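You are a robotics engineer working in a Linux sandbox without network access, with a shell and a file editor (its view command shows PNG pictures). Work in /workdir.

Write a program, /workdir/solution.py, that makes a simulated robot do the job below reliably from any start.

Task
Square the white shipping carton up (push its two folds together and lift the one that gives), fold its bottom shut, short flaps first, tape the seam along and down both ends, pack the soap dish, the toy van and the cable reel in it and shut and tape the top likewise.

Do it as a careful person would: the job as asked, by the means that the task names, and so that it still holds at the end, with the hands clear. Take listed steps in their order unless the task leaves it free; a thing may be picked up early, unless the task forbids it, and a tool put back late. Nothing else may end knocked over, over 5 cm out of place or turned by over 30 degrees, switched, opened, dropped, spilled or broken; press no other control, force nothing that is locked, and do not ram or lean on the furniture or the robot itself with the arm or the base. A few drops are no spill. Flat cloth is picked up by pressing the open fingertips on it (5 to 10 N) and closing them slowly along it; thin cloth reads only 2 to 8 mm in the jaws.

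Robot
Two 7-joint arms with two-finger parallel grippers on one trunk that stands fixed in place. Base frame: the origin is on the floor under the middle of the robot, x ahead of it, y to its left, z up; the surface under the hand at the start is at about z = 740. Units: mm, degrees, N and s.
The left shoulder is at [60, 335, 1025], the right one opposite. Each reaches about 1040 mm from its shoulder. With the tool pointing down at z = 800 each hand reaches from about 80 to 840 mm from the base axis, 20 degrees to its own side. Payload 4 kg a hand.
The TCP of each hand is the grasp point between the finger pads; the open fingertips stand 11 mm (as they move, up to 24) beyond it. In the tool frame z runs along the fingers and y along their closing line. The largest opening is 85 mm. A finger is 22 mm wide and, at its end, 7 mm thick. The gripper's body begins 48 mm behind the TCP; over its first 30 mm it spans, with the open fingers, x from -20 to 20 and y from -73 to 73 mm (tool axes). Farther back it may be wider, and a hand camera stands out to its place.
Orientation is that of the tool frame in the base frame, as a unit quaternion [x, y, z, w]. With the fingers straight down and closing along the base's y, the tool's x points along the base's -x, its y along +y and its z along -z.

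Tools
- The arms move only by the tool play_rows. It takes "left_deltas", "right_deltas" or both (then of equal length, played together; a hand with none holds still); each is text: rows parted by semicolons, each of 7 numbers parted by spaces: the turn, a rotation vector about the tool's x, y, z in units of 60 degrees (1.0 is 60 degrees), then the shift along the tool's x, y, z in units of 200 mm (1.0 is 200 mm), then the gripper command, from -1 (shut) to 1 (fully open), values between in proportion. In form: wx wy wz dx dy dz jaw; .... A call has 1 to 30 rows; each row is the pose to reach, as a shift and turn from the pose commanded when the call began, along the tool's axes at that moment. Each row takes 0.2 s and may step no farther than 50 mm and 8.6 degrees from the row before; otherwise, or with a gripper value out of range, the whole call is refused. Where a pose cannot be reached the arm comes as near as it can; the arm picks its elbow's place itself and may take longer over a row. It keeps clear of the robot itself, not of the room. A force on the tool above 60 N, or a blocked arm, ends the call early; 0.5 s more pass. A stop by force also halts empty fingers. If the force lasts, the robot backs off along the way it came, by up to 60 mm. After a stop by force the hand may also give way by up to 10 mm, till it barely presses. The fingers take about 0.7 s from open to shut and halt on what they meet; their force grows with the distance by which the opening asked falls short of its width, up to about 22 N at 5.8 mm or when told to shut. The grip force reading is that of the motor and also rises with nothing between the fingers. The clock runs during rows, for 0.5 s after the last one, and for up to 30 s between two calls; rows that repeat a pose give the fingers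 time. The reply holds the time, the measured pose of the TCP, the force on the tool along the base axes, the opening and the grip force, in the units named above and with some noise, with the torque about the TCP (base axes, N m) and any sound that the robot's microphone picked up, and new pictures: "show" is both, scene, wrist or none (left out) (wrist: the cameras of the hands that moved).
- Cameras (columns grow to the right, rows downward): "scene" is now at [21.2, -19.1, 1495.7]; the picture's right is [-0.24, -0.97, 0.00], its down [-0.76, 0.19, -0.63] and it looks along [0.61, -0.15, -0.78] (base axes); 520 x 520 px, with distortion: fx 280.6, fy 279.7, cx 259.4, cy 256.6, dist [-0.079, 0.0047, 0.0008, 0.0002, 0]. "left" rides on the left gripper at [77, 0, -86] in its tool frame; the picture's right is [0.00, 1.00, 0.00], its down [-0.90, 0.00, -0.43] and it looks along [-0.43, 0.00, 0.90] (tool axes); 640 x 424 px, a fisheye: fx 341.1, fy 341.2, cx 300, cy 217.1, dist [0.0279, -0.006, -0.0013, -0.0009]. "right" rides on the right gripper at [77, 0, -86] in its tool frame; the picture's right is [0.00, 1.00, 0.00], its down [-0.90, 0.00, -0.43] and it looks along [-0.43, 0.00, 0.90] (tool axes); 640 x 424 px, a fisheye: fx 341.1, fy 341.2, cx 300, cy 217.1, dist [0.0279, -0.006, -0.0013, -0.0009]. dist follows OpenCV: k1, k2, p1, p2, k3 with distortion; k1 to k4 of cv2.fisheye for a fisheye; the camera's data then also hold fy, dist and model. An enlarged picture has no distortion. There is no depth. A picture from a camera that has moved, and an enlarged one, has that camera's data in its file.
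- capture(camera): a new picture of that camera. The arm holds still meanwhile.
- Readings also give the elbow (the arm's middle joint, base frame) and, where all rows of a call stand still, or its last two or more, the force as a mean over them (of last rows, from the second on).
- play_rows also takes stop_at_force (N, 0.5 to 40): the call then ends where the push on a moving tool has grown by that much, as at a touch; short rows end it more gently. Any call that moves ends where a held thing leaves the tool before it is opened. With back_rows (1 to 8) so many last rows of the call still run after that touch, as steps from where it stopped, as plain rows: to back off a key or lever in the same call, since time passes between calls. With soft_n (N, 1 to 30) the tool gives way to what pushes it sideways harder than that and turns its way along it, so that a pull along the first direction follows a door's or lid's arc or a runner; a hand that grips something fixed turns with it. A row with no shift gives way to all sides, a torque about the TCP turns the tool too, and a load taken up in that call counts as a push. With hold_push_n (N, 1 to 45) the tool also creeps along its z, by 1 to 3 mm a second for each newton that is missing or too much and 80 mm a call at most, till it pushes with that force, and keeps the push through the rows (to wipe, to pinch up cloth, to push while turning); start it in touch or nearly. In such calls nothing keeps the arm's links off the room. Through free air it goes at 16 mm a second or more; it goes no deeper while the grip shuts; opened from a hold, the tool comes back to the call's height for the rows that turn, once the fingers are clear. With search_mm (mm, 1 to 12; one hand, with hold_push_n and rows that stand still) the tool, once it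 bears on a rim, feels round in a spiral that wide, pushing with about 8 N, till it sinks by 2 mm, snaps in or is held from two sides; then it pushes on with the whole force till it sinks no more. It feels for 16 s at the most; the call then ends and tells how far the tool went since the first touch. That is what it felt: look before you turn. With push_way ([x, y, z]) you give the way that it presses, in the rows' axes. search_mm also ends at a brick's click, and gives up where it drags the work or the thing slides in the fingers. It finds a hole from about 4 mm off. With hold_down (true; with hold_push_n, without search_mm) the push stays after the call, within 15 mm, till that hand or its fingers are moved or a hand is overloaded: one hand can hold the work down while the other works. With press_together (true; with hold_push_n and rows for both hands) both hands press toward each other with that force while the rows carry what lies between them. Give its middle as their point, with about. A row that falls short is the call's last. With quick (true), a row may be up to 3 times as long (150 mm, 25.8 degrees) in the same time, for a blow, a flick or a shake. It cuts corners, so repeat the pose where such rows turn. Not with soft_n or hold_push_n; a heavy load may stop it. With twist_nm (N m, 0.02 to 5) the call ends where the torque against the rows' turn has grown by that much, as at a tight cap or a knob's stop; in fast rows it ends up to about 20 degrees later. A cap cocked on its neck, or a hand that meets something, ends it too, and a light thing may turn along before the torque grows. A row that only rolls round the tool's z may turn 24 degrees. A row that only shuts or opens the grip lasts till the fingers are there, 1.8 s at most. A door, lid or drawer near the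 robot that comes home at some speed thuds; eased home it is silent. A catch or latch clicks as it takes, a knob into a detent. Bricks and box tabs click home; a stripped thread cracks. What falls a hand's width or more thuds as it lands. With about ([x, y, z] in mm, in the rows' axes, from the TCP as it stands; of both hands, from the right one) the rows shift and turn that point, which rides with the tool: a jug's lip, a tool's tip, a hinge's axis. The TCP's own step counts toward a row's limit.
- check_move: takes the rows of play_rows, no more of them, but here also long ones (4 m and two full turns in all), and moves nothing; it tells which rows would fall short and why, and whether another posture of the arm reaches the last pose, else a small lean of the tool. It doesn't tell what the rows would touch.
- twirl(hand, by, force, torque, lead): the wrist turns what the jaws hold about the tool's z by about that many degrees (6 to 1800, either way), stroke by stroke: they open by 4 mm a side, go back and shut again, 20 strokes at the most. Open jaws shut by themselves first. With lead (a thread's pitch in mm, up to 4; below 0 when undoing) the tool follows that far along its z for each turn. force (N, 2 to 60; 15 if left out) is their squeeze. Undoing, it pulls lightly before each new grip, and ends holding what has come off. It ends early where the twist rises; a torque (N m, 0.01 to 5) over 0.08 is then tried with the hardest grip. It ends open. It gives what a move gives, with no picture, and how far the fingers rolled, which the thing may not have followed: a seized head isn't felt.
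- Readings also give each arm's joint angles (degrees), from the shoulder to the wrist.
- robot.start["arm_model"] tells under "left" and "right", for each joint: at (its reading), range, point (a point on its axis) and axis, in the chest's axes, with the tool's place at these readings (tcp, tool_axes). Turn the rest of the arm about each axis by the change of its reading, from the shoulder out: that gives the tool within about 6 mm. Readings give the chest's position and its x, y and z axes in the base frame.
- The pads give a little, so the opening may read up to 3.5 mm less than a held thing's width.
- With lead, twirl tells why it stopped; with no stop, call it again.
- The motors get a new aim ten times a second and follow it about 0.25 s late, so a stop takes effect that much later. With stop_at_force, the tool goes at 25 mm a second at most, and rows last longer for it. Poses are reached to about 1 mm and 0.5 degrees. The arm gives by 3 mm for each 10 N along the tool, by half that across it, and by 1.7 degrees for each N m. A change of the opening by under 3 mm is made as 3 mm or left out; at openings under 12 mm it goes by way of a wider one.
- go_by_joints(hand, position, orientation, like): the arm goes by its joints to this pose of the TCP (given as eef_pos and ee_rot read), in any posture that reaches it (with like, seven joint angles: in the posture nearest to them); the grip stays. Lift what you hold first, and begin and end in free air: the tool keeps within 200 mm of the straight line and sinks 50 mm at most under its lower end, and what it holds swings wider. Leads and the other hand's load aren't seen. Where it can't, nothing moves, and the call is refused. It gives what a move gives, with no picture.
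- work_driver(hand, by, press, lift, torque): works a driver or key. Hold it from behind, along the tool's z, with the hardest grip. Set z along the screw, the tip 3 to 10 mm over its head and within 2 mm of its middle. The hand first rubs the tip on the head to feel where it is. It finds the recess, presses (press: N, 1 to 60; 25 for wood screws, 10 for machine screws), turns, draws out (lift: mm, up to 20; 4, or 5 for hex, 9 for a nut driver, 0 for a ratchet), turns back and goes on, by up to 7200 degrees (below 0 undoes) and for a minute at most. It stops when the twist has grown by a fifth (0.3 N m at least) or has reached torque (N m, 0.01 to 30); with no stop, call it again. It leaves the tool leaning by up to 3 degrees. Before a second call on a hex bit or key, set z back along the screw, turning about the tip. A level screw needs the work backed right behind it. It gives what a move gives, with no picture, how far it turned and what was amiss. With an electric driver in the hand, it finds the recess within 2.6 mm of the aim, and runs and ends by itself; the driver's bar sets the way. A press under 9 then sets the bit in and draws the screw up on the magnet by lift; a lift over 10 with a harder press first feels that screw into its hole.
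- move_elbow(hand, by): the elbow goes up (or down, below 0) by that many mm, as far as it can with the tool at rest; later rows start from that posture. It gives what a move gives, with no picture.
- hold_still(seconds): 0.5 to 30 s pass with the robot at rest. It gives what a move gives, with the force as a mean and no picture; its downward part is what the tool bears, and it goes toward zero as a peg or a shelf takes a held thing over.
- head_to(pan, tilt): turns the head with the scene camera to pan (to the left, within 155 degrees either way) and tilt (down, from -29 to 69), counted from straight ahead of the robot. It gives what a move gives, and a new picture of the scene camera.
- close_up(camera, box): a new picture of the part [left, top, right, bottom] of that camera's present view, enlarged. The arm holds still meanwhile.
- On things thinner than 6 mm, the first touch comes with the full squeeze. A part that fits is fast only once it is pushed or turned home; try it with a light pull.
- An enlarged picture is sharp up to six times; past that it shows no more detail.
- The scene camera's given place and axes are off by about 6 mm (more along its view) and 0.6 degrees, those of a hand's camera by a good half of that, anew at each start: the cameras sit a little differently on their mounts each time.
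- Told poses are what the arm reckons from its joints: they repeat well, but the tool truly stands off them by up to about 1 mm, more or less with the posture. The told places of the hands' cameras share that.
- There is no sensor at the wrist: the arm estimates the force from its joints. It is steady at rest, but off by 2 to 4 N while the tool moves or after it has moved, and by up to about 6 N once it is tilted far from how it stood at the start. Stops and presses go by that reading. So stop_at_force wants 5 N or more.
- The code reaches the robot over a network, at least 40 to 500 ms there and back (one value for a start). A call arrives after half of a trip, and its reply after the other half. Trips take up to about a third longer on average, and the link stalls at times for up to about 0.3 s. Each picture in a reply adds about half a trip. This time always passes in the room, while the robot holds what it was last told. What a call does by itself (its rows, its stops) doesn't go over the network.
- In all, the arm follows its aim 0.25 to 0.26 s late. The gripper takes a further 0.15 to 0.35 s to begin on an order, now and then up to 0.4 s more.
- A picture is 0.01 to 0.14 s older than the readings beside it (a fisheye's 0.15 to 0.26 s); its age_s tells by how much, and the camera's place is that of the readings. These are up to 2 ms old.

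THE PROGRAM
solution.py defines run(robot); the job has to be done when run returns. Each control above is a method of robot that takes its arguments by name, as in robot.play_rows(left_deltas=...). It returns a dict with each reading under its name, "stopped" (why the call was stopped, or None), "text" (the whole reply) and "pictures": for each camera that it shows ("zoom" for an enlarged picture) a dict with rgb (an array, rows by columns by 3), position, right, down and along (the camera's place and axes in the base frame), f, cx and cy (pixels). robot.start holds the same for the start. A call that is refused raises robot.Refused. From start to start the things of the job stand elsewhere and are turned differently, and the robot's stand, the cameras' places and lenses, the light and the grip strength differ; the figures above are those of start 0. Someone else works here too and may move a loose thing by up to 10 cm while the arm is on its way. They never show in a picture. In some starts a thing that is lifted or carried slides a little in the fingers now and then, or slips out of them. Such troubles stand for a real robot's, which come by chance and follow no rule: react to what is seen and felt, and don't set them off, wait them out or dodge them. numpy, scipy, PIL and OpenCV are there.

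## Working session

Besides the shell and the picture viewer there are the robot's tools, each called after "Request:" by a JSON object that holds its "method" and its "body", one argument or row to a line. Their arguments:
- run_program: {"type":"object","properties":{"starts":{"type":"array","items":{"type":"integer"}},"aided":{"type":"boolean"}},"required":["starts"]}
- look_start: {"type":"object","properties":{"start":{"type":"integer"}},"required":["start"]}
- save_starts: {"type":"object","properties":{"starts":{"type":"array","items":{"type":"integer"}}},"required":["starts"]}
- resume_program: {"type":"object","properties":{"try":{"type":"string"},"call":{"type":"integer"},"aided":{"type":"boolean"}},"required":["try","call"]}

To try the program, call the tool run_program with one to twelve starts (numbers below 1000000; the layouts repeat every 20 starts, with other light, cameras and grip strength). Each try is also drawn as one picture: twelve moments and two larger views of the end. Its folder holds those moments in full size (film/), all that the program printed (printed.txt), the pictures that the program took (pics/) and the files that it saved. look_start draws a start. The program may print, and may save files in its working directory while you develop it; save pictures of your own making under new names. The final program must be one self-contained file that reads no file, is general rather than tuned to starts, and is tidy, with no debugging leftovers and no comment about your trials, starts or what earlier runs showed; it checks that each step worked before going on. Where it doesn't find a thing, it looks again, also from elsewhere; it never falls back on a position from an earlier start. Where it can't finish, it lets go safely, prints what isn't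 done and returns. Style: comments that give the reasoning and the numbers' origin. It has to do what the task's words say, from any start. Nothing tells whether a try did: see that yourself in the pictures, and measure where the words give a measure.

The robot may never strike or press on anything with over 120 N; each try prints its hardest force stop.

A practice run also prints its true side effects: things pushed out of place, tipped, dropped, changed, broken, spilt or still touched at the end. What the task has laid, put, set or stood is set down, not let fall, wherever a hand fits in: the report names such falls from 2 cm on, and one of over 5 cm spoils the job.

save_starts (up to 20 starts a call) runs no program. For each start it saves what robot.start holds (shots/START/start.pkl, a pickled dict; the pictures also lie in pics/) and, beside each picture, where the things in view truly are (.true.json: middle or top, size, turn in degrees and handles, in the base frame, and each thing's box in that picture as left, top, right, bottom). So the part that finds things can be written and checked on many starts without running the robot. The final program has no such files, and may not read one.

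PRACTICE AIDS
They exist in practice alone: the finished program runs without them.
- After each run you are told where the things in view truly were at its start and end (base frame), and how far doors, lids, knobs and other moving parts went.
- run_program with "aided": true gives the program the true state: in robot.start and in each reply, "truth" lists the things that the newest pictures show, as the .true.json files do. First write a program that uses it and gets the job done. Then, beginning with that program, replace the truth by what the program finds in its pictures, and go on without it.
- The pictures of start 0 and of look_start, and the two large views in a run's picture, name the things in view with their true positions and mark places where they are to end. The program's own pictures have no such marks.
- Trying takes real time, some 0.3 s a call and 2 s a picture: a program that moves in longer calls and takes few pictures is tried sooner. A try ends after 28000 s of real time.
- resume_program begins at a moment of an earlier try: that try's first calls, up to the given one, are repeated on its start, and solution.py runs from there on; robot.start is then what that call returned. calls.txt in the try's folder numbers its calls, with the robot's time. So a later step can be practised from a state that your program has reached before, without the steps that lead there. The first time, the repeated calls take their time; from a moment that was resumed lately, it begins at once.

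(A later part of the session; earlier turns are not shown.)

```bash
cd /workdir; ls; ls runs | tail -15; cat runs/049_start41/log.txt | tail -80
```

```text
__pycache__
dev
pics
runs
shots
solution.py
src
start0
048_start32
048_start34
048_start35
049_start40
049_start41
049_start46
049_start47
049_start48
049_start50
049_start52
049_start53
049_start56
049_start57
049_start58
049_start59
   TEXT 408 left hand out of reach, approached as far as the arm can: row 12 (row 12: joint 6 at its end (1 is at the shoulder); short by 26.0 mm and 0.0 degrees)
!! TROUBLE 408 approach:691 travel:634 go:1661 go:568 left hand out of reach, approached as far as the arm can: row 12 (row 12: joint 6 at its end (1 is at the shoulder); short by 26.0 mm and 0.0 degrees)
408 t683 travel | L p[584 3 1046] e[0.0 0.0 0.0] F[-1.2 -0.8 -0.8] M[0.2 -0.1 -0.0] w0 q[23 62 -26 8 7 119 -69] | R p[474 -223 1044] e[0.0 0.0 0.0] F[0.3 3.1 -0.6] M[-0.5 -0.2 -0.1] w0 q[-27 9 -41 102 -1 54 22]
   TEXT 409 left hand out of reach, approached as far as the arm can: row 1 (row 1: joint 6 at its end (1 is at the shoulder); short by 7.0 mm and 0.0 degrees)
!! TROUBLE 409 clear_up:1596 retreat:653 go:1661 go:568 left hand out of reach, approached as far as the arm can: row 1 (row 1: joint 6 at its end (1 is at the shoulder); short by 7.0 mm and 0.0 degrees)
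409 t683 retreat | L p[585 4 1049] e[0.0 0.0 0.0] F[-0.3 -1.1 -1.2] M[0.2 0.0 -0.1] w0 q[22 61 -27 10 7 118 -68] | R p[471 -225 1054] e[0.0 0.0 0.0] F[0.9 0.7 -0.9] M[-0.1 -0.1 -0.1] w0 q[-28 8 -41 102 -2 56 24]
410 t686 travel | R p[389 -391 1151] e[-0.0 0.3 0.6] F[-1.4 1.7 -0.9] M[-0.2 -0.3 0.2] w0 q[-35 6 -28 82 4 95 0]
411 t689 travel | L p[386 390 1152] e[-2.7 -0.4 1.4] F[0.4 -0.5 0.4] M[0.2 0.2 -0.0] w0 q[-27 5 -19 82 3 95 1]
413 t691 travel | L p[389 390 1151] e[0.1 -0.5 0.1] F[-0.3 0.4 0.9] M[0.0 0.0 -0.0] w0 q[-27 5 -19 82 2 95 2]
414 t694 travel | L p[519 157 1036] e[0.6 -0.6 -0.4] F[-0.7 -0.4 0.5] M[0.3 -0.0 -0.1] w0 q[0 35 -22 65 -4 91 -61] | R p[301 -38 1035] e[-0.3 -0.3 -0.6] F[-0.1 0.8 -1.7] M[-0.1 0.1 -0.0] w0 q[-14 1 -67 111 6 51 -14]
  LOC 59 Box 121.5 90 90 2 guess [410 60 42] seen [294.6 40.3 41.5] 0.12 err [-327.1 301.6 36.5]
418 t698 travel | L p[389 391 1150] e[0.1 0.1 -0.1] F[1.6 -0.5 0.3] M[0.2 0.1 0.0] w0 q[-29 5 -22 82 3 95 1] | R p[389 -391 1152] e[0.1 -0.2 0.9] F[0.7 -0.7 -3.0] M[-0.1 0.2 0.1] w0 q[-34 6 -27 82 4 95 0]
  LOC 60 Box 121.5 90 90 1 guess [410 60 42] seen [490.4 -87.5 66.7] 0.26 err [-131.2 173.8 61.7]
422 t702 travel | L p[389 390 1150] e[0.3 -0.3 -0.1] F[1.5 -0.6 0.3] M[0.2 0.1 -0.0] w0 q[-29 5 -22 82 3 95 1] | R p[389 -391 1152] e[-0.0 0.2 0.9] F[0.6 -0.6 -3.0] M[-0.1 0.2 0.1] w0 q[-34 6 -27 82 4 95 0]
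  LOC 61 Box 121.5 90 90 1 guess [410 60 42] seen [487.1 -86.3 67.8] 0.25 err [-134.5 175.0 62.8]
426 t705 travel | L p[389 390 1150] e[0.3 -0.3 -0.1] F[1.4 -0.5 0.3] M[0.2 0.1 0.0] w0 q[-29 5 -22 82 3 95 1] | R p[389 -391 1152] e[-0.0 0.3 0.9] F[0.6 -0.6 -2.9] M[-0.1 0.2 0.1] w0 q[-34 6 -27 82 4 95 0]
  LOC 62 Box 121.5 90 90 1 guess [410 60 42] seen [495.6 -84.7 66.5] 0.23 err [-126.0 176.6 61.5]
430 t711 travel | L p[410 59 1120] e[0.4 -1.1 0.0] F[2.1 -0.5 0.5] M[0.2 0.4 -0.2] w85 q[13 22 -39 71 14 92 -50]
  LOC 63 Box 121.5 90 90 1 guess [410 60 42] seen [502.1 -84.6 58.2] 0.51 err [-119.5 176.7 53.2]
433 t716 travel | L p[580 39 1036] e[0.5 -0.8 0.3] F[0.4 -1.2 0.3] M[0.4 0.1 -0.1] w0 q[11 46 -26 44 1 93 -88] | R p[425 -209 1036] e[-0.2 0.3 0.1] F[1.0 0.8 -2.5] M[0.0 0.2 0.0] w0 q[-27 5 -37 107 -12 57 54]
  LOC 64 Box 121.5 90 90 2 guess [502 -85 58] seen [622.2 -186.6 27.0] 0.26 err [0.6 74.7 22.0]
   TEXT 437 left hand out of reach, approached as far as the arm can: row 7 (row 7: joint 6 at its end (1 is at the shoulder); short by 39.0 mm and 0.0 degrees)
!! TROUBLE 437 approach:691 travel:630 go:1661 go:568 left hand out of reach, approached as far as the arm can: row 7 (row 7: joint 6 at its end (1 is at the shoulder); short by 39.0 mm and 0.0 degrees)
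437 t720 travel | L p[561 -19 1046] e[0.0 0.0 0.0] F[0.7 -0.8 0.6] M[0.2 0.2 -0.1] w0 q[26 60 -21 12 2 118 -64] | R p[492 -253 1046] e[0.0 0.0 0.0] F[-1.6 1.3 -0.8] M[-0.4 -0.3 0.1] w0 q[-25 10 -36 101 0 54 18]
438 t721 unwind | L p[485 22 1111] e[-0.2 0.4 0.6] F[-0.5 -0.5 0.2] M[0.2 0.1 -0.2] w0 q[19 40 -24 41 -1 108 -66]
439 t723 JOINTS left [498 97 1128] [10 35 -24 48 -1 106 -55]
440 t724 JOINTS left [498 168 1141] [-0 29 -27 55 1 104 -44]
441 t726 JOINTS left [484 235 1150] [-9 23 -27 62 1 102 -33]
442 t727 JOINTS left [461 295 1155] [-17 17 -26 69 1 99 -21]
443 t728 JOINTS left [428 348 1154] [-26 11 -27 76 2 97 -10]
444 t730 JOINTS left [389 391 1151] [-36 6 -30 82 4 95 0]
445 t731 unwind | R p[491 -253 1110] e[-0.5 -0.1 0.2] F[0.1 0.3 -1.8] M[-0.0 -0.2 -0.0] w0 q[-26 7 -35 91 -2 66 19]
446 t732 JOINTS right [464 -304 1119] [-28 6 -32 88 -0 75 13]
447 t733 JOINTS right [430 -351 1133] [-30 6 -28 86 1 85 7]
448 t735 JOINTS right [389 -391 1151] [-38 6 -31 82 4 95 0]
   TEXT 449 left hand out of reach, approached as far as the arm can: row 12 (row 12: joint 6 at its end (1 is at the shoulder); short by 39.0 mm and 0.0 degrees)
!! TROUBLE 449 approach:691 travel:634 go:1661 go:568 left hand out of reach, approached as far as the arm can: row 12 (row 12: joint 6 at its end (1 is at the shoulder); short by 39.0 mm and 0.0 degrees)
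449 t738 travel | L p[560 -18 1046] e[0.0 0.0 0.0] F[0.2 -1.2 0.3] M[0.2 0.0 -0.1] w0 q[25 60 -22 13 3 117 -64] | R p[492 -253 1046] e[0.0 0.0 0.0] F[1.4 1.4 0.0] M[-0.2 0.1 -0.0] w0 q[-28 10 -40 101 1 54 17]
   TEXT 450 left hand out of reach, approached as far as the arm can: row 1 (row 1: joint 6 at its end (1 is at the shoulder); short by 7.0 mm and 0.0 degrees)
!! TROUBLE 450 clear_up:1596 retreat:653 go:1661 go:568 left hand out of reach, approached as far as the arm can: row 1 (row 1: joint 6 at its end (1 is at the shoulder); short by 7.0 mm and 0.0 degrees)
450 t739 retreat | L p[560 -18 1050] e[0.0 0.0 0.0] F[0.1 -1.4 0.8] M[0.3 -0.0 -0.0] w0 q[26 60 -22 11 3 119 -64] | R p[489 -254 1055] e[0.0 0.0 0.0] F[3.1 0.4 -0.4] M[-0.1 0.5 -0.1] w0 q[-29 9 -40 100 0 56 18]
451 t742 travel | R p[389 -392 1152] e[0.4 -0.5 0.9] F[1.7 1.4 -1.7] M[-0.2 0.1 0.0] w0 q[-35 6 -29 82 4 95 1]
452 t745 travel | L p[387 391 1149] e[-2.0 0.3 -1.4] F[1.4 -0.3 0.6] M[0.1 0.2 -0.1] w0 q[-25 5 -17 83 2 94 2]
453 t748 travel | L p[518 159 1035] e[-0.4 0.8 -0.7] F[1.0 -0.1 -0.6] M[0.2 0.1 -0.1] w0 q[2 34 -19 66 -5 91 -60] | R p[302 -39 1036] e[0.8 -1.3 0.3] F[-1.1 -1.2 -0.9] M[0.1 -0.2 -0.1] w0 q[-16 1 -68 111 6 51 -13]
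  LOC 65 Box 121.5 90 90 2 guess [410 60 42] seen [293.7 40.1 42.4] 0.12 err [-327.9 301.4 37.4]
457 t753 travel | L p[388 391 1149] e[-1.4 0.4 -1.2] F[1.1 -0.3 1.3] M[0.2 0.1 -0.1] w0 q[-25 5 -16 83 2 95 2] | R p[390 -392 1151] e[0.7 -1.0 0.3] F[0.4 1.3 -1.2] M[-0.3 0.2 0.1] w0 q[-34 6 -28 82 4 95 1]
  LOC 66 Box 121.5 90 90 1 guess [410 60 42] seen [490.1 -87.2 67.0] 0.25 err [-131.5 174.1 62.0]
461 t757 travel | L p[388 391 1149] e[-1.4 0.4 -1.2] F[1.0 -0.4 1.3] M[0.2 0.1 -0.1] w0 q[-25 5 -16 83 2 95 2] | R p[390 -392 1151] e[0.7 -1.0 0.2] F[0.5 1.3 -1.2] M[-0.3 0.2 0.1] w0 q[-34 6 -28 82 4 95 1]
  LOC 67 Box 121.5 90 90 1 guess [410 60 42] seen [487.4 -86.4 67.7] 0.24 err [-134.2 174.9 62.7]
465 t760 travel | L p[388 391 1149] e[-1.4 0.4 -1.2] F[1.0 -0.3 1.3] M[0.2 0.1 -0.1] w0 q[-25 5 -16 83 2 95 2] | R p[390 -392 1151] e[0.7 -1.0 0.2] F[0.5 1.2 -1.3] M[-0.3 0.2 0.1] w0 q[-34 6 -28 82 4 95 1]
  LOC 68 Box 121.5 90 90 1 guess [410 60 42] seen [495.8 -84.8 66.5] 0.23 err [-125.8 176.5 61.5]
469 t766 travel | L p[410 60 1120] e[-0.4 -0.4 0.0] F[1.7 -1.0 -0.2] M[0.3 0.2 -0.1] w85 q[15 21 -36 71 12 92 -48]
  LOC 69 Box 121.5 90 90 1 guess [410 60 42] seen [501.8 -83.8 58.3] 0.51 err [-119.8 177.5 53.3]
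472 t770 travel | L p[579 41 1037] e[0.0 0.4 0.9] F[0.7 -0.3 0.7] M[0.1 0.0 -0.1] w0 q[11 46 -24 46 -2 92 -87] | R p[424 -209 1036] e[-0.5 -0.6 -0.2] F[0.3 2.3 -3.0] M[-0.1 0.1 -0.2] w0 q[-28 6 -38 107 -12 58 54]
  LOC 70 Box 121.5 90 90 2 guess [502 -84 58] seen [626.6 -189.5 35.6] 0.23 err [5.0 71.8 30.6]
   TEXT 476 left hand out of reach, approached as far as the arm can: row 6 (row 6: joint 6 at its end (1 is at the shoulder); short by 26.0 mm and 0.0 degrees)
!! TROUBLE 476 approach:691 travel:630 go:1661 go:568 left hand out of reach, approached as far as the arm can: row 6 (row 6: joint 6 at its end (1 is at the shoulder); short by 26.0 mm and 0.0 degrees)
476 t775 travel | L p[578 -19 1046] e[0.0 0.0 0.0] F[0.0 -0.9 -0.6] M[0.1 -0.1 -0.1] w0 q[25 62 -24 7 4 118 -71] | R p[507 -276 1046] e[0.0 0.0 0.0] F[0.0 1.2 -1.6] M[-0.2 0.1 -0.2] w0 q[-29 12 -35 98 -3 56 32]
477 t776 unwind | L p[498 20 1109] e[-0.5 -0.4 -1.2] F[1.9 -0.3 0.3] M[0.2 0.1 -0.2] w0 q[16 41 -27 42 -0 105 -74]
478 t777 JOINTS left [507 84 1125] [9 36 -28 48 0 104 -63]
479 t779 JOINTS left [507 146 1136] [1 31 -28 53 0 102 -53]
480 t780 JOINTS left [498 207 1145] [-6 26 -28 59 1 101 -42]
481 t782 JOINTS left [480 261 1151] [-14 20 -28 65 1 99 -31]
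482 t783 JOINTS left [455 311 1154] [-20 15 -27 71 2 98 -20]
483 t784 JOINTS left [425 353 1154] [-28 11 -29 76 3 96 -10]
484 t786 JOINTS left [388 391 1150] [-34 5 -27 82 3 95 1]
485 t787 unwind | R p[508 -275 1110] e[0.9 0.2 0.1] F[-1.8 1.1 -1.4] M[-0.2 -0.3 -0.3] w0 q[-29 10 -34 88 -4 68 32]
486 t788 JOINTS right [473 -318 1120] [-33 9 -35 86 -1 77 22]
487 t789 JOINTS right [433 -358 1133] [-34 7 -31 84 1 86 11]
488 t790 JOINTS right [389 -391 1152] [-34 6 -28 82 4 95 1]
   TEXT 489 left hand out of reach, approached as far as the arm can: row 12 (row 12: joint 6 at its end (1 is at the shoulder); short by 28.0 mm and 0.0 degrees)
!! TROUBLE 489 approach:691 travel:634 go:1661 go:568 left hand out of reach, approached as far as the arm can: row 12 (row 12: joint 6 at its end (1 is at the shoulder); short by 28.0 mm and 0.0 degrees)
489 t794 travel | L p[576 -19 1046] e[0.0 0.0 0.0] F[-0.2 -0.7 0.1] M[0.2 0.0 -0.2] w0 q[25 62 -24 6 4 119 -71] | R p[507 -274 1045] e[0.0 0.0 0.0] F[0.4 0.8 -1.2] M[-0.2 -0.1 -0.0] w0 q[-33 14 -41 98 0 56 30]
FAIL 5 tape the bottom
fbf=90 lw=87 
   TEXT 491 left hand out of reach, approached as far as the arm can: row 1 (row 1: joint 6 at its end (1 is at the shoulder); short by 6.0 mm and 0.0 degrees)
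!! TROUBLE 491 clear_up:1596 retreat:653 go:1661 go:568 left hand out of reach, approached as far as the arm can: row 1 (row 1: joint 6 at its end (1 is at the shoulder); short by 6.0 mm and 0.0 degrees)
491 t795 retreat | L p[576 -18 1050] e[0.0 0.0 0.0] F[0.4 0.1 -0.6] M[0.1 0.1 -0.1] w0 q[25 61 -24 8 4 118 -71] | R p[505 -276 1055] e[0.0 0.0 0.0] F[1.1 0.3 -1.3] M[-0.1 0.0 0.0] w0 q[-34 13 -41 97 -1 58 30]
492 t797 travel | R p[389 -392 1151] e[0.3 -0.8 0.1] F[0.8 0.2 -1.5] M[-0.1 0.1 -0.1] w0 q[-37 6 -30 82 4 95 1]
493 t801 travel | L p[387 391 1151] e[-1.5 0.3 0.1] F[1.4 -0.9 0.8] M[0.3 0.2 -0.1] w0 q[-29 5 -22 82 3 95 1]
```

```bash
cd /workdir; cat src/g_tape.py
```

```text
# ---------------------------------------------------------------- taping

ROLLER = vec(141.5, -50.5, 0)   # its axle, in the gun's frame
ROLLER_RADIUS = 12
HANDLE = vec(-40, -17, 3)       # where the fingers close, just behind the roll
# Held there, the gun can turn nose down in the jaws till its handle rests against the hand.
# It is worked like that: it is steady, and it keeps the wrist away from the shoulder.
SEATED, SEATED_AT = 38, vec(-52, -17, -5)
GUN_HIGH = HIGH + 120           # the drooping nose hangs that far under the fingertips
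# How far the held gun gives at its roller, in mm/N: along the handle, and across it.
GIVE = vec(1 / 1.5, 1 / 0.38)
# A face of the carton: the way to press on it (along the seam, upward), the force, and the
# step in mm by which to feel for it. Tape takes from 4 N on; 8 N on a wall open the jaws.
Face = namedtuple("Face", "way force step")
FIRST_WALL = Face(vec(1, 0), 5.2, 2)
SEAM = Face(vec(0, -1), 6.5, 1.5)
LAST_WALL = Face(vec(-1, 0), 5.2, 2)


def hand_on_gun(droop):
    """The TCP and the tool's axes in the gun's frame, at a droop of its nose."""
    share = np.clip(droop / SEATED, 0, 1)
    return HANDLE + share * (SEATED_AT - HANDLE), turn_by(-droop * Y) @ tool_axes(-Z, -X)


def on_gun(place, grip, height=0, opening=0, droop=0, lean=0, camera=-1):
    """The left hand at a point of a gun that lies at a place; with a droop, only the nose is
    on the table. The hand leans toward the nose, and has its camera on that side (1) or not."""
    origin, along, across = table_frame(place)
    nose = vec(150, 0, -GUN_HALF)
    offset = turn_by(droop * Y) @ (grip - nose) + (nose[0], 0, height)
    axes = turn_by(lean * across) @ tool_axes(-Z, camera * along)
    return {"left": Pose(origin + offset @ [along, across, Z], axes, opening)}


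def take_handle(hands, pose):
    hands.travel(all_moved(pose, 70 * Z))
    if hands.go(pose, stop_at_force=12) or not 18 < hands.grip("left", 0) < 26:     # it reads 22
        hands.grip("left", pose["left"].opening)
        raise Trouble("the tape gun's handle was not caught")
    hands.laden.add("left")


class GunRescue:
    """Brings a gun that has slipped from the hand back to its place, hub up."""

    LANE = vec(410, 455, 90)    # left of the carton, where the gun has room to be turned

    def __init__(self, hands, scene):
        self.hands, self.scene, self.gun = hands, scene, FallenGun()

    def bring_to(self, home):
        """Looks, does what the gun needs next, and looks again."""
        def stance(place):
            above = vec(max(place[0] + 40, 360), place[1], TABLE + 380)
            return {"left": Pose(above, tool_axes(-Z, X), 85)}

        for _ in range(8):
            seen = self.scene.find(self.gun, vec(430, 350, 0), 380)
            seen = self.scene.approach(self.gun, seen, stance)
            place = vec(*self.gun.points(vec(0, 0, 0), seen)[:2], seen[2])
            goal, side = (self.LANE, -1) if self.gun.turned(seen) else (home, 1)
            if self.gun.turned(seen) % 180:
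                self.topple(seen[:3])
            elif np.linalg.norm(place[:2] - goal[:2]) > 25 or abs(wrap(place[2] - goal[2])) > 10:
                self.drag(place, goal, vec(-85, -17 * side, 0))
            elif goal is self.LANE:
                self.turn_over(place)
            else:
                return
        raise Trouble("the tape gun does not come to lie hub up")

    @staticmethod
    def within_reach(place, grip, mean_heading):
        """Near the table's edge the hand has to lean, to keep its wrist 280 mm from the
        shoulder. Its camera takes the side that faces away from the shoulder."""
        def crowding(lean):
            pose = on_gun(place, grip, lean=lean)["left"]
            wrist = pose.position - WRIST * pose.axes[:, 2]
            return max(0, 280 - np.linalg.norm(wrist - SHOULDER["left"]))

        outward = heading(mean_heading) @ (table_frame(place)[0] - SHOULDER["left"])
        return {"lean": min(sorted(range(-40, 41, 5), key=abs), key=crowding),
                "camera": 1 if outward > 0 else -1}

    def lead(self, grasp, *stations):
        """Takes the handle, leads it through some stations, and lets go."""
        take_handle(self.hands, grasp)
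        try:
            self.hands.go(*stations, stop_at_force=25)
        finally:
            self.hands.laden.discard("left")
            self.hands.grip("left", 55)
            self.hands.retreat()

    def topple(self, place):
        """Pushes against the roll's side, high up, toward the lane and off the table's edge."""
        side = np.sign((self.LANE - place)[:2] @ table_frame(place)[2][:2]) or 1
        how = self.within_reach(place, vec(0, -70 * side, 96), place[2])
        start, end = (on_gun(place, vec(0, y * side, 96), **how) for y in (-70, 45))
        self.hands.travel(all_moved(start, 90 * Z))
        self.hands.go(start, end, stop_at_force=12)

    def drag(self, place, goal, grip):
        """Over the table: to the lane, round about the gun's middle, and on to the goal."""
        turns = place[2] + np.linspace(0, wrap(goal[2] - place[2]), 12)
        how = self.within_reach(place, grip, turns.mean())
        way = [place, *(vec(*self.LANE[:2], turn) for turn in turns), goal]
        self.lead(on_gun(place, grip, 0, 55, **how),
                  *(on_gun(spot, grip, 3, **how) for spot in way), on_gun(goal, grip, **how))

    def turn_over(self, place):
        """End over end. Held by the handle's end, the gun is swung down and 25 degrees past
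        upright. With its nose on the table it then turns in the jaws as it is laid down."""
        def at(droop, lean, height=0):
            return on_gun(self.LANE + (0, 0, 180), vec(-125, -17, 0), height, 0, droop, lean, 1)

        grasp = on_gun(place, vec(-125, 17, -1))
        arc = [at(droop, np.interp(droop, (5, 55), (0, -115))) for droop in range(75, -1, -5)]
        self.lead(on_gun(place, vec(-125, 17, -1), 0, 55), all_moved(grasp, 150 * Z),
                  at(75, 0, 35), at(75, -115, 35), *arc)


class HeldGun(Thing):
    """The gun in a hand. Its place is (x, y, droop, z), with x, y and z counted from where
    that droop would put it: they take up the camera's error and any slide in the jaws."""

    def __init__(self, hand):
        super().__init__(GUN.name, GUN.colour, GUN.shape, range(-24, 31, 6))
        self.hand = hand

    def points(self, points, droop):
        tcp, axes = hand_on_gun(droop)
        return self.hand.position + (points - tcp) @ axes @ self.hand.axes.T

    def solids(self, place):
        return [self.points(solid - GUN_HALF * Z, place[2]) + place[[0, 1, 3]]
                for solid in self.shape]


class TapeGun:
    """The left hand works the gun while the right hand holds the flaps down."""

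    # Above the carton and side-on to the head, with the gun's nose toward the right hand.
    SHOWN = Pose(vec(380, 120, 1150), tool_axes(-Z, heading(105)), 0)

    def __init__(self, hands, scene, carton):
        self.hands, self.scene, self.carton = hands, scene, carton
        self.home = None        # where it belongs
        self.at_home = True
        self.droop, self.jaws = 0, 0
        self.free = None        # the force reading with the roller out of touch
        self.felt = vec(0, 0)   # how much farther the carton is felt: along the seam and the gun
        self.strips = 0         # laid on the present seam

    # ------------------------------------------------------------ taking it, putting it back

    @staticmethod
    def grasp_pose(place, height=0, opening=55, droop=0):
        return on_gun(place, hand_on_gun(droop)[0], height, opening, droop)

    def fetch(self):
        hands, self.at_home = self.hands, False
        self.home = self.scene.approach(GUN, self.home, lambda at: self.grasp_pose(at, 190, 85))
        take_handle(hands, self.grasp_pose(self.home))
        self.droop = SEATED
        hands.go(75, self.grasp_pose(self.home, 150, 0))

    def seat(self):
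        """A weak grip lets the gun droop by its own weight. Else the right hand presses on
        the roll's side till the handle meets the left hand. A gun that has slid down in the
        jaws droops farther by itself, and less under that finger."""
        hands, held, nose = self.hands, HeldGun(self.SHOWN), -self.SHOWN.axes[:, 0]

        def finger(droop, gap=0):
            point = held.points(vec(75, 9.5, 28 + gap), droop)
            return {"right": tips_at(point, leaning(nose, 30, nose))}

        for force in (6, 8, 10, None):
            hands.travel({"left": self.SHOWN}, GUN_HIGH)
            seen = locate(self.scene.overview(), held, vec(0, 0, 20, 0), 30)
            if seen is None:
                raise Trouble("the tape gun is not to be seen in the hand")
            self.droop, self.jaws = seen[2], hands.pose("left").opening
            if abs(self.droop - SEATED) < 3.7:
                return
            if force and self.droop < SEATED:
                hands.travel(finger(self.droop, 30), self.SHOWN.position[2] + 60)
                hands.go(*(finger(droop) for droop in np.linspace(self.droop, SEATED + 8, 8)),
                         stop_at_force=force)
                hands.go(finger(SEATED, 50))
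        raise Trouble("the tape gun has slid in the jaws")

    def put_back(self):
        """Nose first, and then down round the nose till the gun lies flat."""
        hands = self.hands
        hands.unwind("left", GUN_HIGH + 60)     # taping leaves the wrist turned over
        hands.travel(self.grasp_pose(self.home, 25, 0, self.droop), GUN_HIGH)
        hands.go(*(self.grasp_pose(self.home, 0, 0, droop)
                   for droop in np.linspace(self.droop, 0, 7)), stop_at_force=20)
        hands.laden.discard("left")
        self.at_home = True
        hands.grip("left", 55)
        hands.go(self.grasp_pose(self.home, 120))

    # ------------------------------------------------------------ laying tape

    def roller_at(self, u, z, pitch, push=(0, 0)):
        """The pose that puts the roller on the seam's line, u along it from the middle and
        z above the shut flaps. The gun points up by pitch from the way along the seam.
        Push is the force that the roller is to press with, along the seam and upward."""
        centre, along, across = self.carton.frame()
        c, s = cos_sin(pitch)
        gun = np.column_stack([along * c + Z * s, along * s - Z * c, across])
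        force = along * push[0] + Z * push[1]
        roller = (centre + along * (u + self.felt[0]) + Z * (SHUT + z) + gun[:, 0] * self.felt[1]
                  + gun[:, :2] @ (GIVE * (force @ gun[:, :2])))
        tcp, axes = hand_on_gun(self.droop)
        return {"left": Pose(roller + gun @ (tcp - ROLLER), gun @ axes, 0)}

    def holder_at(self, u, z, aside=0, opening=70, place=None):
        """The right hand's fingertips, one on each long flap."""
        centre, along, across = self.carton.frame(place)
        point = centre + along * u + Z * (SHUT + z) - across * aside
        return {"right": tips_at(point, tool_axes(-Z, along), opening)}

    def hold_down(self, u):
        """13 mm of overtravel gives 15 N, which shuts the flaps and pins the carton."""
        self.hands.go(self.holder_at(u, 50, opening=60), 80, self.holder_at(u, 5, opening=60),
                      30, self.holder_at(u, -13, opening=60))
        if not 4 < self.hands.held_back("right")[2] < 16:
            raise Trouble("the flaps do not lie flat under the hand")

    def pressing(self, face):
        way = face.way @ [self.carton.frame()[1], Z]
        return (self.free - self.hands.read("left", "force")) @ way

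    def roll(self, face, spots, landing=True):
        """Rolls over spots 20 mm apart. Tape comes off the roll with a rip at about each.

        Till that is heard the roller goes in step by step, but to little more than its
        force, and not so far that the gun prises the jaws open. When it lands on a face it
        begins eight steps short, and allows for the force reading's error.
        """
        hands, deeper = self.hands, face.step * face.way * (1, -1)
        if landing:
            self.free = hands.read("left", "force")
            self.felt = self.felt - 8 * deeper
        for number, spot in enumerate(spots):
            most = face.force + (2.5 if landing and number == 0 else 0.5)
            since = len(hands.heard)
            for steps in range(22):
                hands.go(30, self.roller_at(*spot, face.way * face.force))
                if np.linalg.norm(hands.read("left", "force") - self.free) > 22:
                    raise Trouble("the roller is caught on an edge")
                if "rip" in hands.heard[since:]:
                    self.felt = self.felt + deeper * (steps > 0)
                    break
                if self.pressing(face) > most or hands.pose("left").opening > self.jaws + 1.5:
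                    self.felt = self.felt - deeper * (steps > 0)
                    break
                self.felt = self.felt + deeper
            else:
                raise Trouble("the roller does not meet the carton")

    def cut(self, u, z, since):
        """Raising the handle brings the blade down on the tape, which parts with a snap."""
        for pitch in (-140, -132, -126, -121, -116, -111):
            if "snap" in self.hands.heard[since:] or self.pressing(LAST_WALL) > 12:
                break
            self.hands.go(30, self.roller_at(u, z, pitch, (-3, 0)))
        return "snap" in self.hands.heard[since:]

    def lay_strip(self):
        """One strip: up the right end wall, along the seam and down the left end wall.

        The gun's handle keeps away from the holding hand: it stands at -80 degrees at first
        and at -149 in the end, 20 degrees short of where the blade touches. The roller
        would catch on the card's edges, so it passes them without touching.
        """
        hands, at, carton = self.hands, self.roller_at, self.carton
        wall, top = END + CARD + ROLLER_RADIUS, ROLLER_RADIUS
        self.felt = vec(0, 0)
        hands.travel(at(-wall - 22, 60, -82), GUN_HIGH)
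        carton.approach(lambda place: self.holder_at(68, 130, opening=85, place=place))
        self.hold_down(68)
        hands.go(100, at(-wall - 22, 60, -82), at(-wall - 22, -50, -80))
        self.roll(FIRST_WALL, [(-wall, z, -80) for z in (-50, -30, -11)])
        hands.go(30, at(-wall - 4, -11, -80), at(-wall - 4, 14, -80), at(-110, 28, -75),
                 at(-90, 28, -70))
        self.roll(SEAM, [(u, top, -70) for u in (-90, -70, -50, -30)])
        carton.shape = Box(carton.shape.centre, 90, 90)
        # The tape now holds the flaps. The right hand goes round the gun, to its other side.
        hands.go(60, self.holder_at(68, 10), 200, self.holder_at(68, 60),
                 self.holder_at(68, 60, 135), self.holder_at(-70, 60, 135))
        self.roll(SEAM, [(u, top, -74 - 0.6 * (u + 20)) for u in range(-10, 71, 20)], False)
        hands.go(self.holder_at(-70, 60))
        self.hold_down(-70)
        self.roll(SEAM, [(90, top, -130)], False)
        hands.go(40, at(98, 20, -135), at(wall, 20, -142), at(wall + 14, 5, -149),
                 at(wall + 14, -13, -149))
        since = len(hands.heard)
        self.roll(LAST_WALL, [(wall, z, -149) for z in (-13, -31, -50)])
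        parted = self.cut(wall, -52, since)
        hands.go(60, at(wall + 30, -52, -125), 150, at(wall + 40, 70, -115))
        hands.go(60, self.holder_at(-70, 10), 200, self.holder_at(-70, 80))
        self.strips += 1
        if not parted:
            raise Trouble("the tape was not cut")

    def is_taped(self):
        """Looks at the brown strip from both ends. It is laid 60 mm down each wall; after
        a second strip, over half of that will do."""
        def stance(place):
            return {hand: moved(pose, 60 * Z)._replace(opening=85)
                    for hand, pose in carton.flap_poses(place, True, 0, 30).items()}

        def taped(view, us, zs):
            """A fit to that one view takes out the error of its camera."""
            centre, along, across = carton.frame(refine([view], carton.shape, carton.place)[0])
            lines = [centre + block(us, (aside,), SHUT + vec(*zs)) @ [along, across, Z]
                     for aside in (-10, 0, 10)]
            return (view.sample("brown", np.array(lines)) > 0.5).any(axis=0)

        carton = self.carton
        carton.place = self.scene.approach(carton.shape, carton.place, stance)
        depths = (-15, -35, -57) if self.strips == 1 else (-15, -35)
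        ends = [taped(view, [side * (END + CARD)], depths)
                for view, side in zip(self.scene.views, (1, -1))]
        seam = [taped(view, range(-90, 91, 20), [0]) for view in self.scene.views]
        return np.all(ends) and np.any(seam, axis=0).all()

    def tape(self):
        """A mishap after the strip was laid doesn't call for another one."""
        if not (self.strips and self.is_taped()):
            self.hands.park(*HANDS)
            self.fetch()
            self.seat()
            self.lay_strip()
            self.hands.park("right")
            self.put_back()
            self.hands.park("left")
            if not self.is_taped():
                raise Trouble("the tape does not cover the seam and both ends")
        self.strips = 0
```

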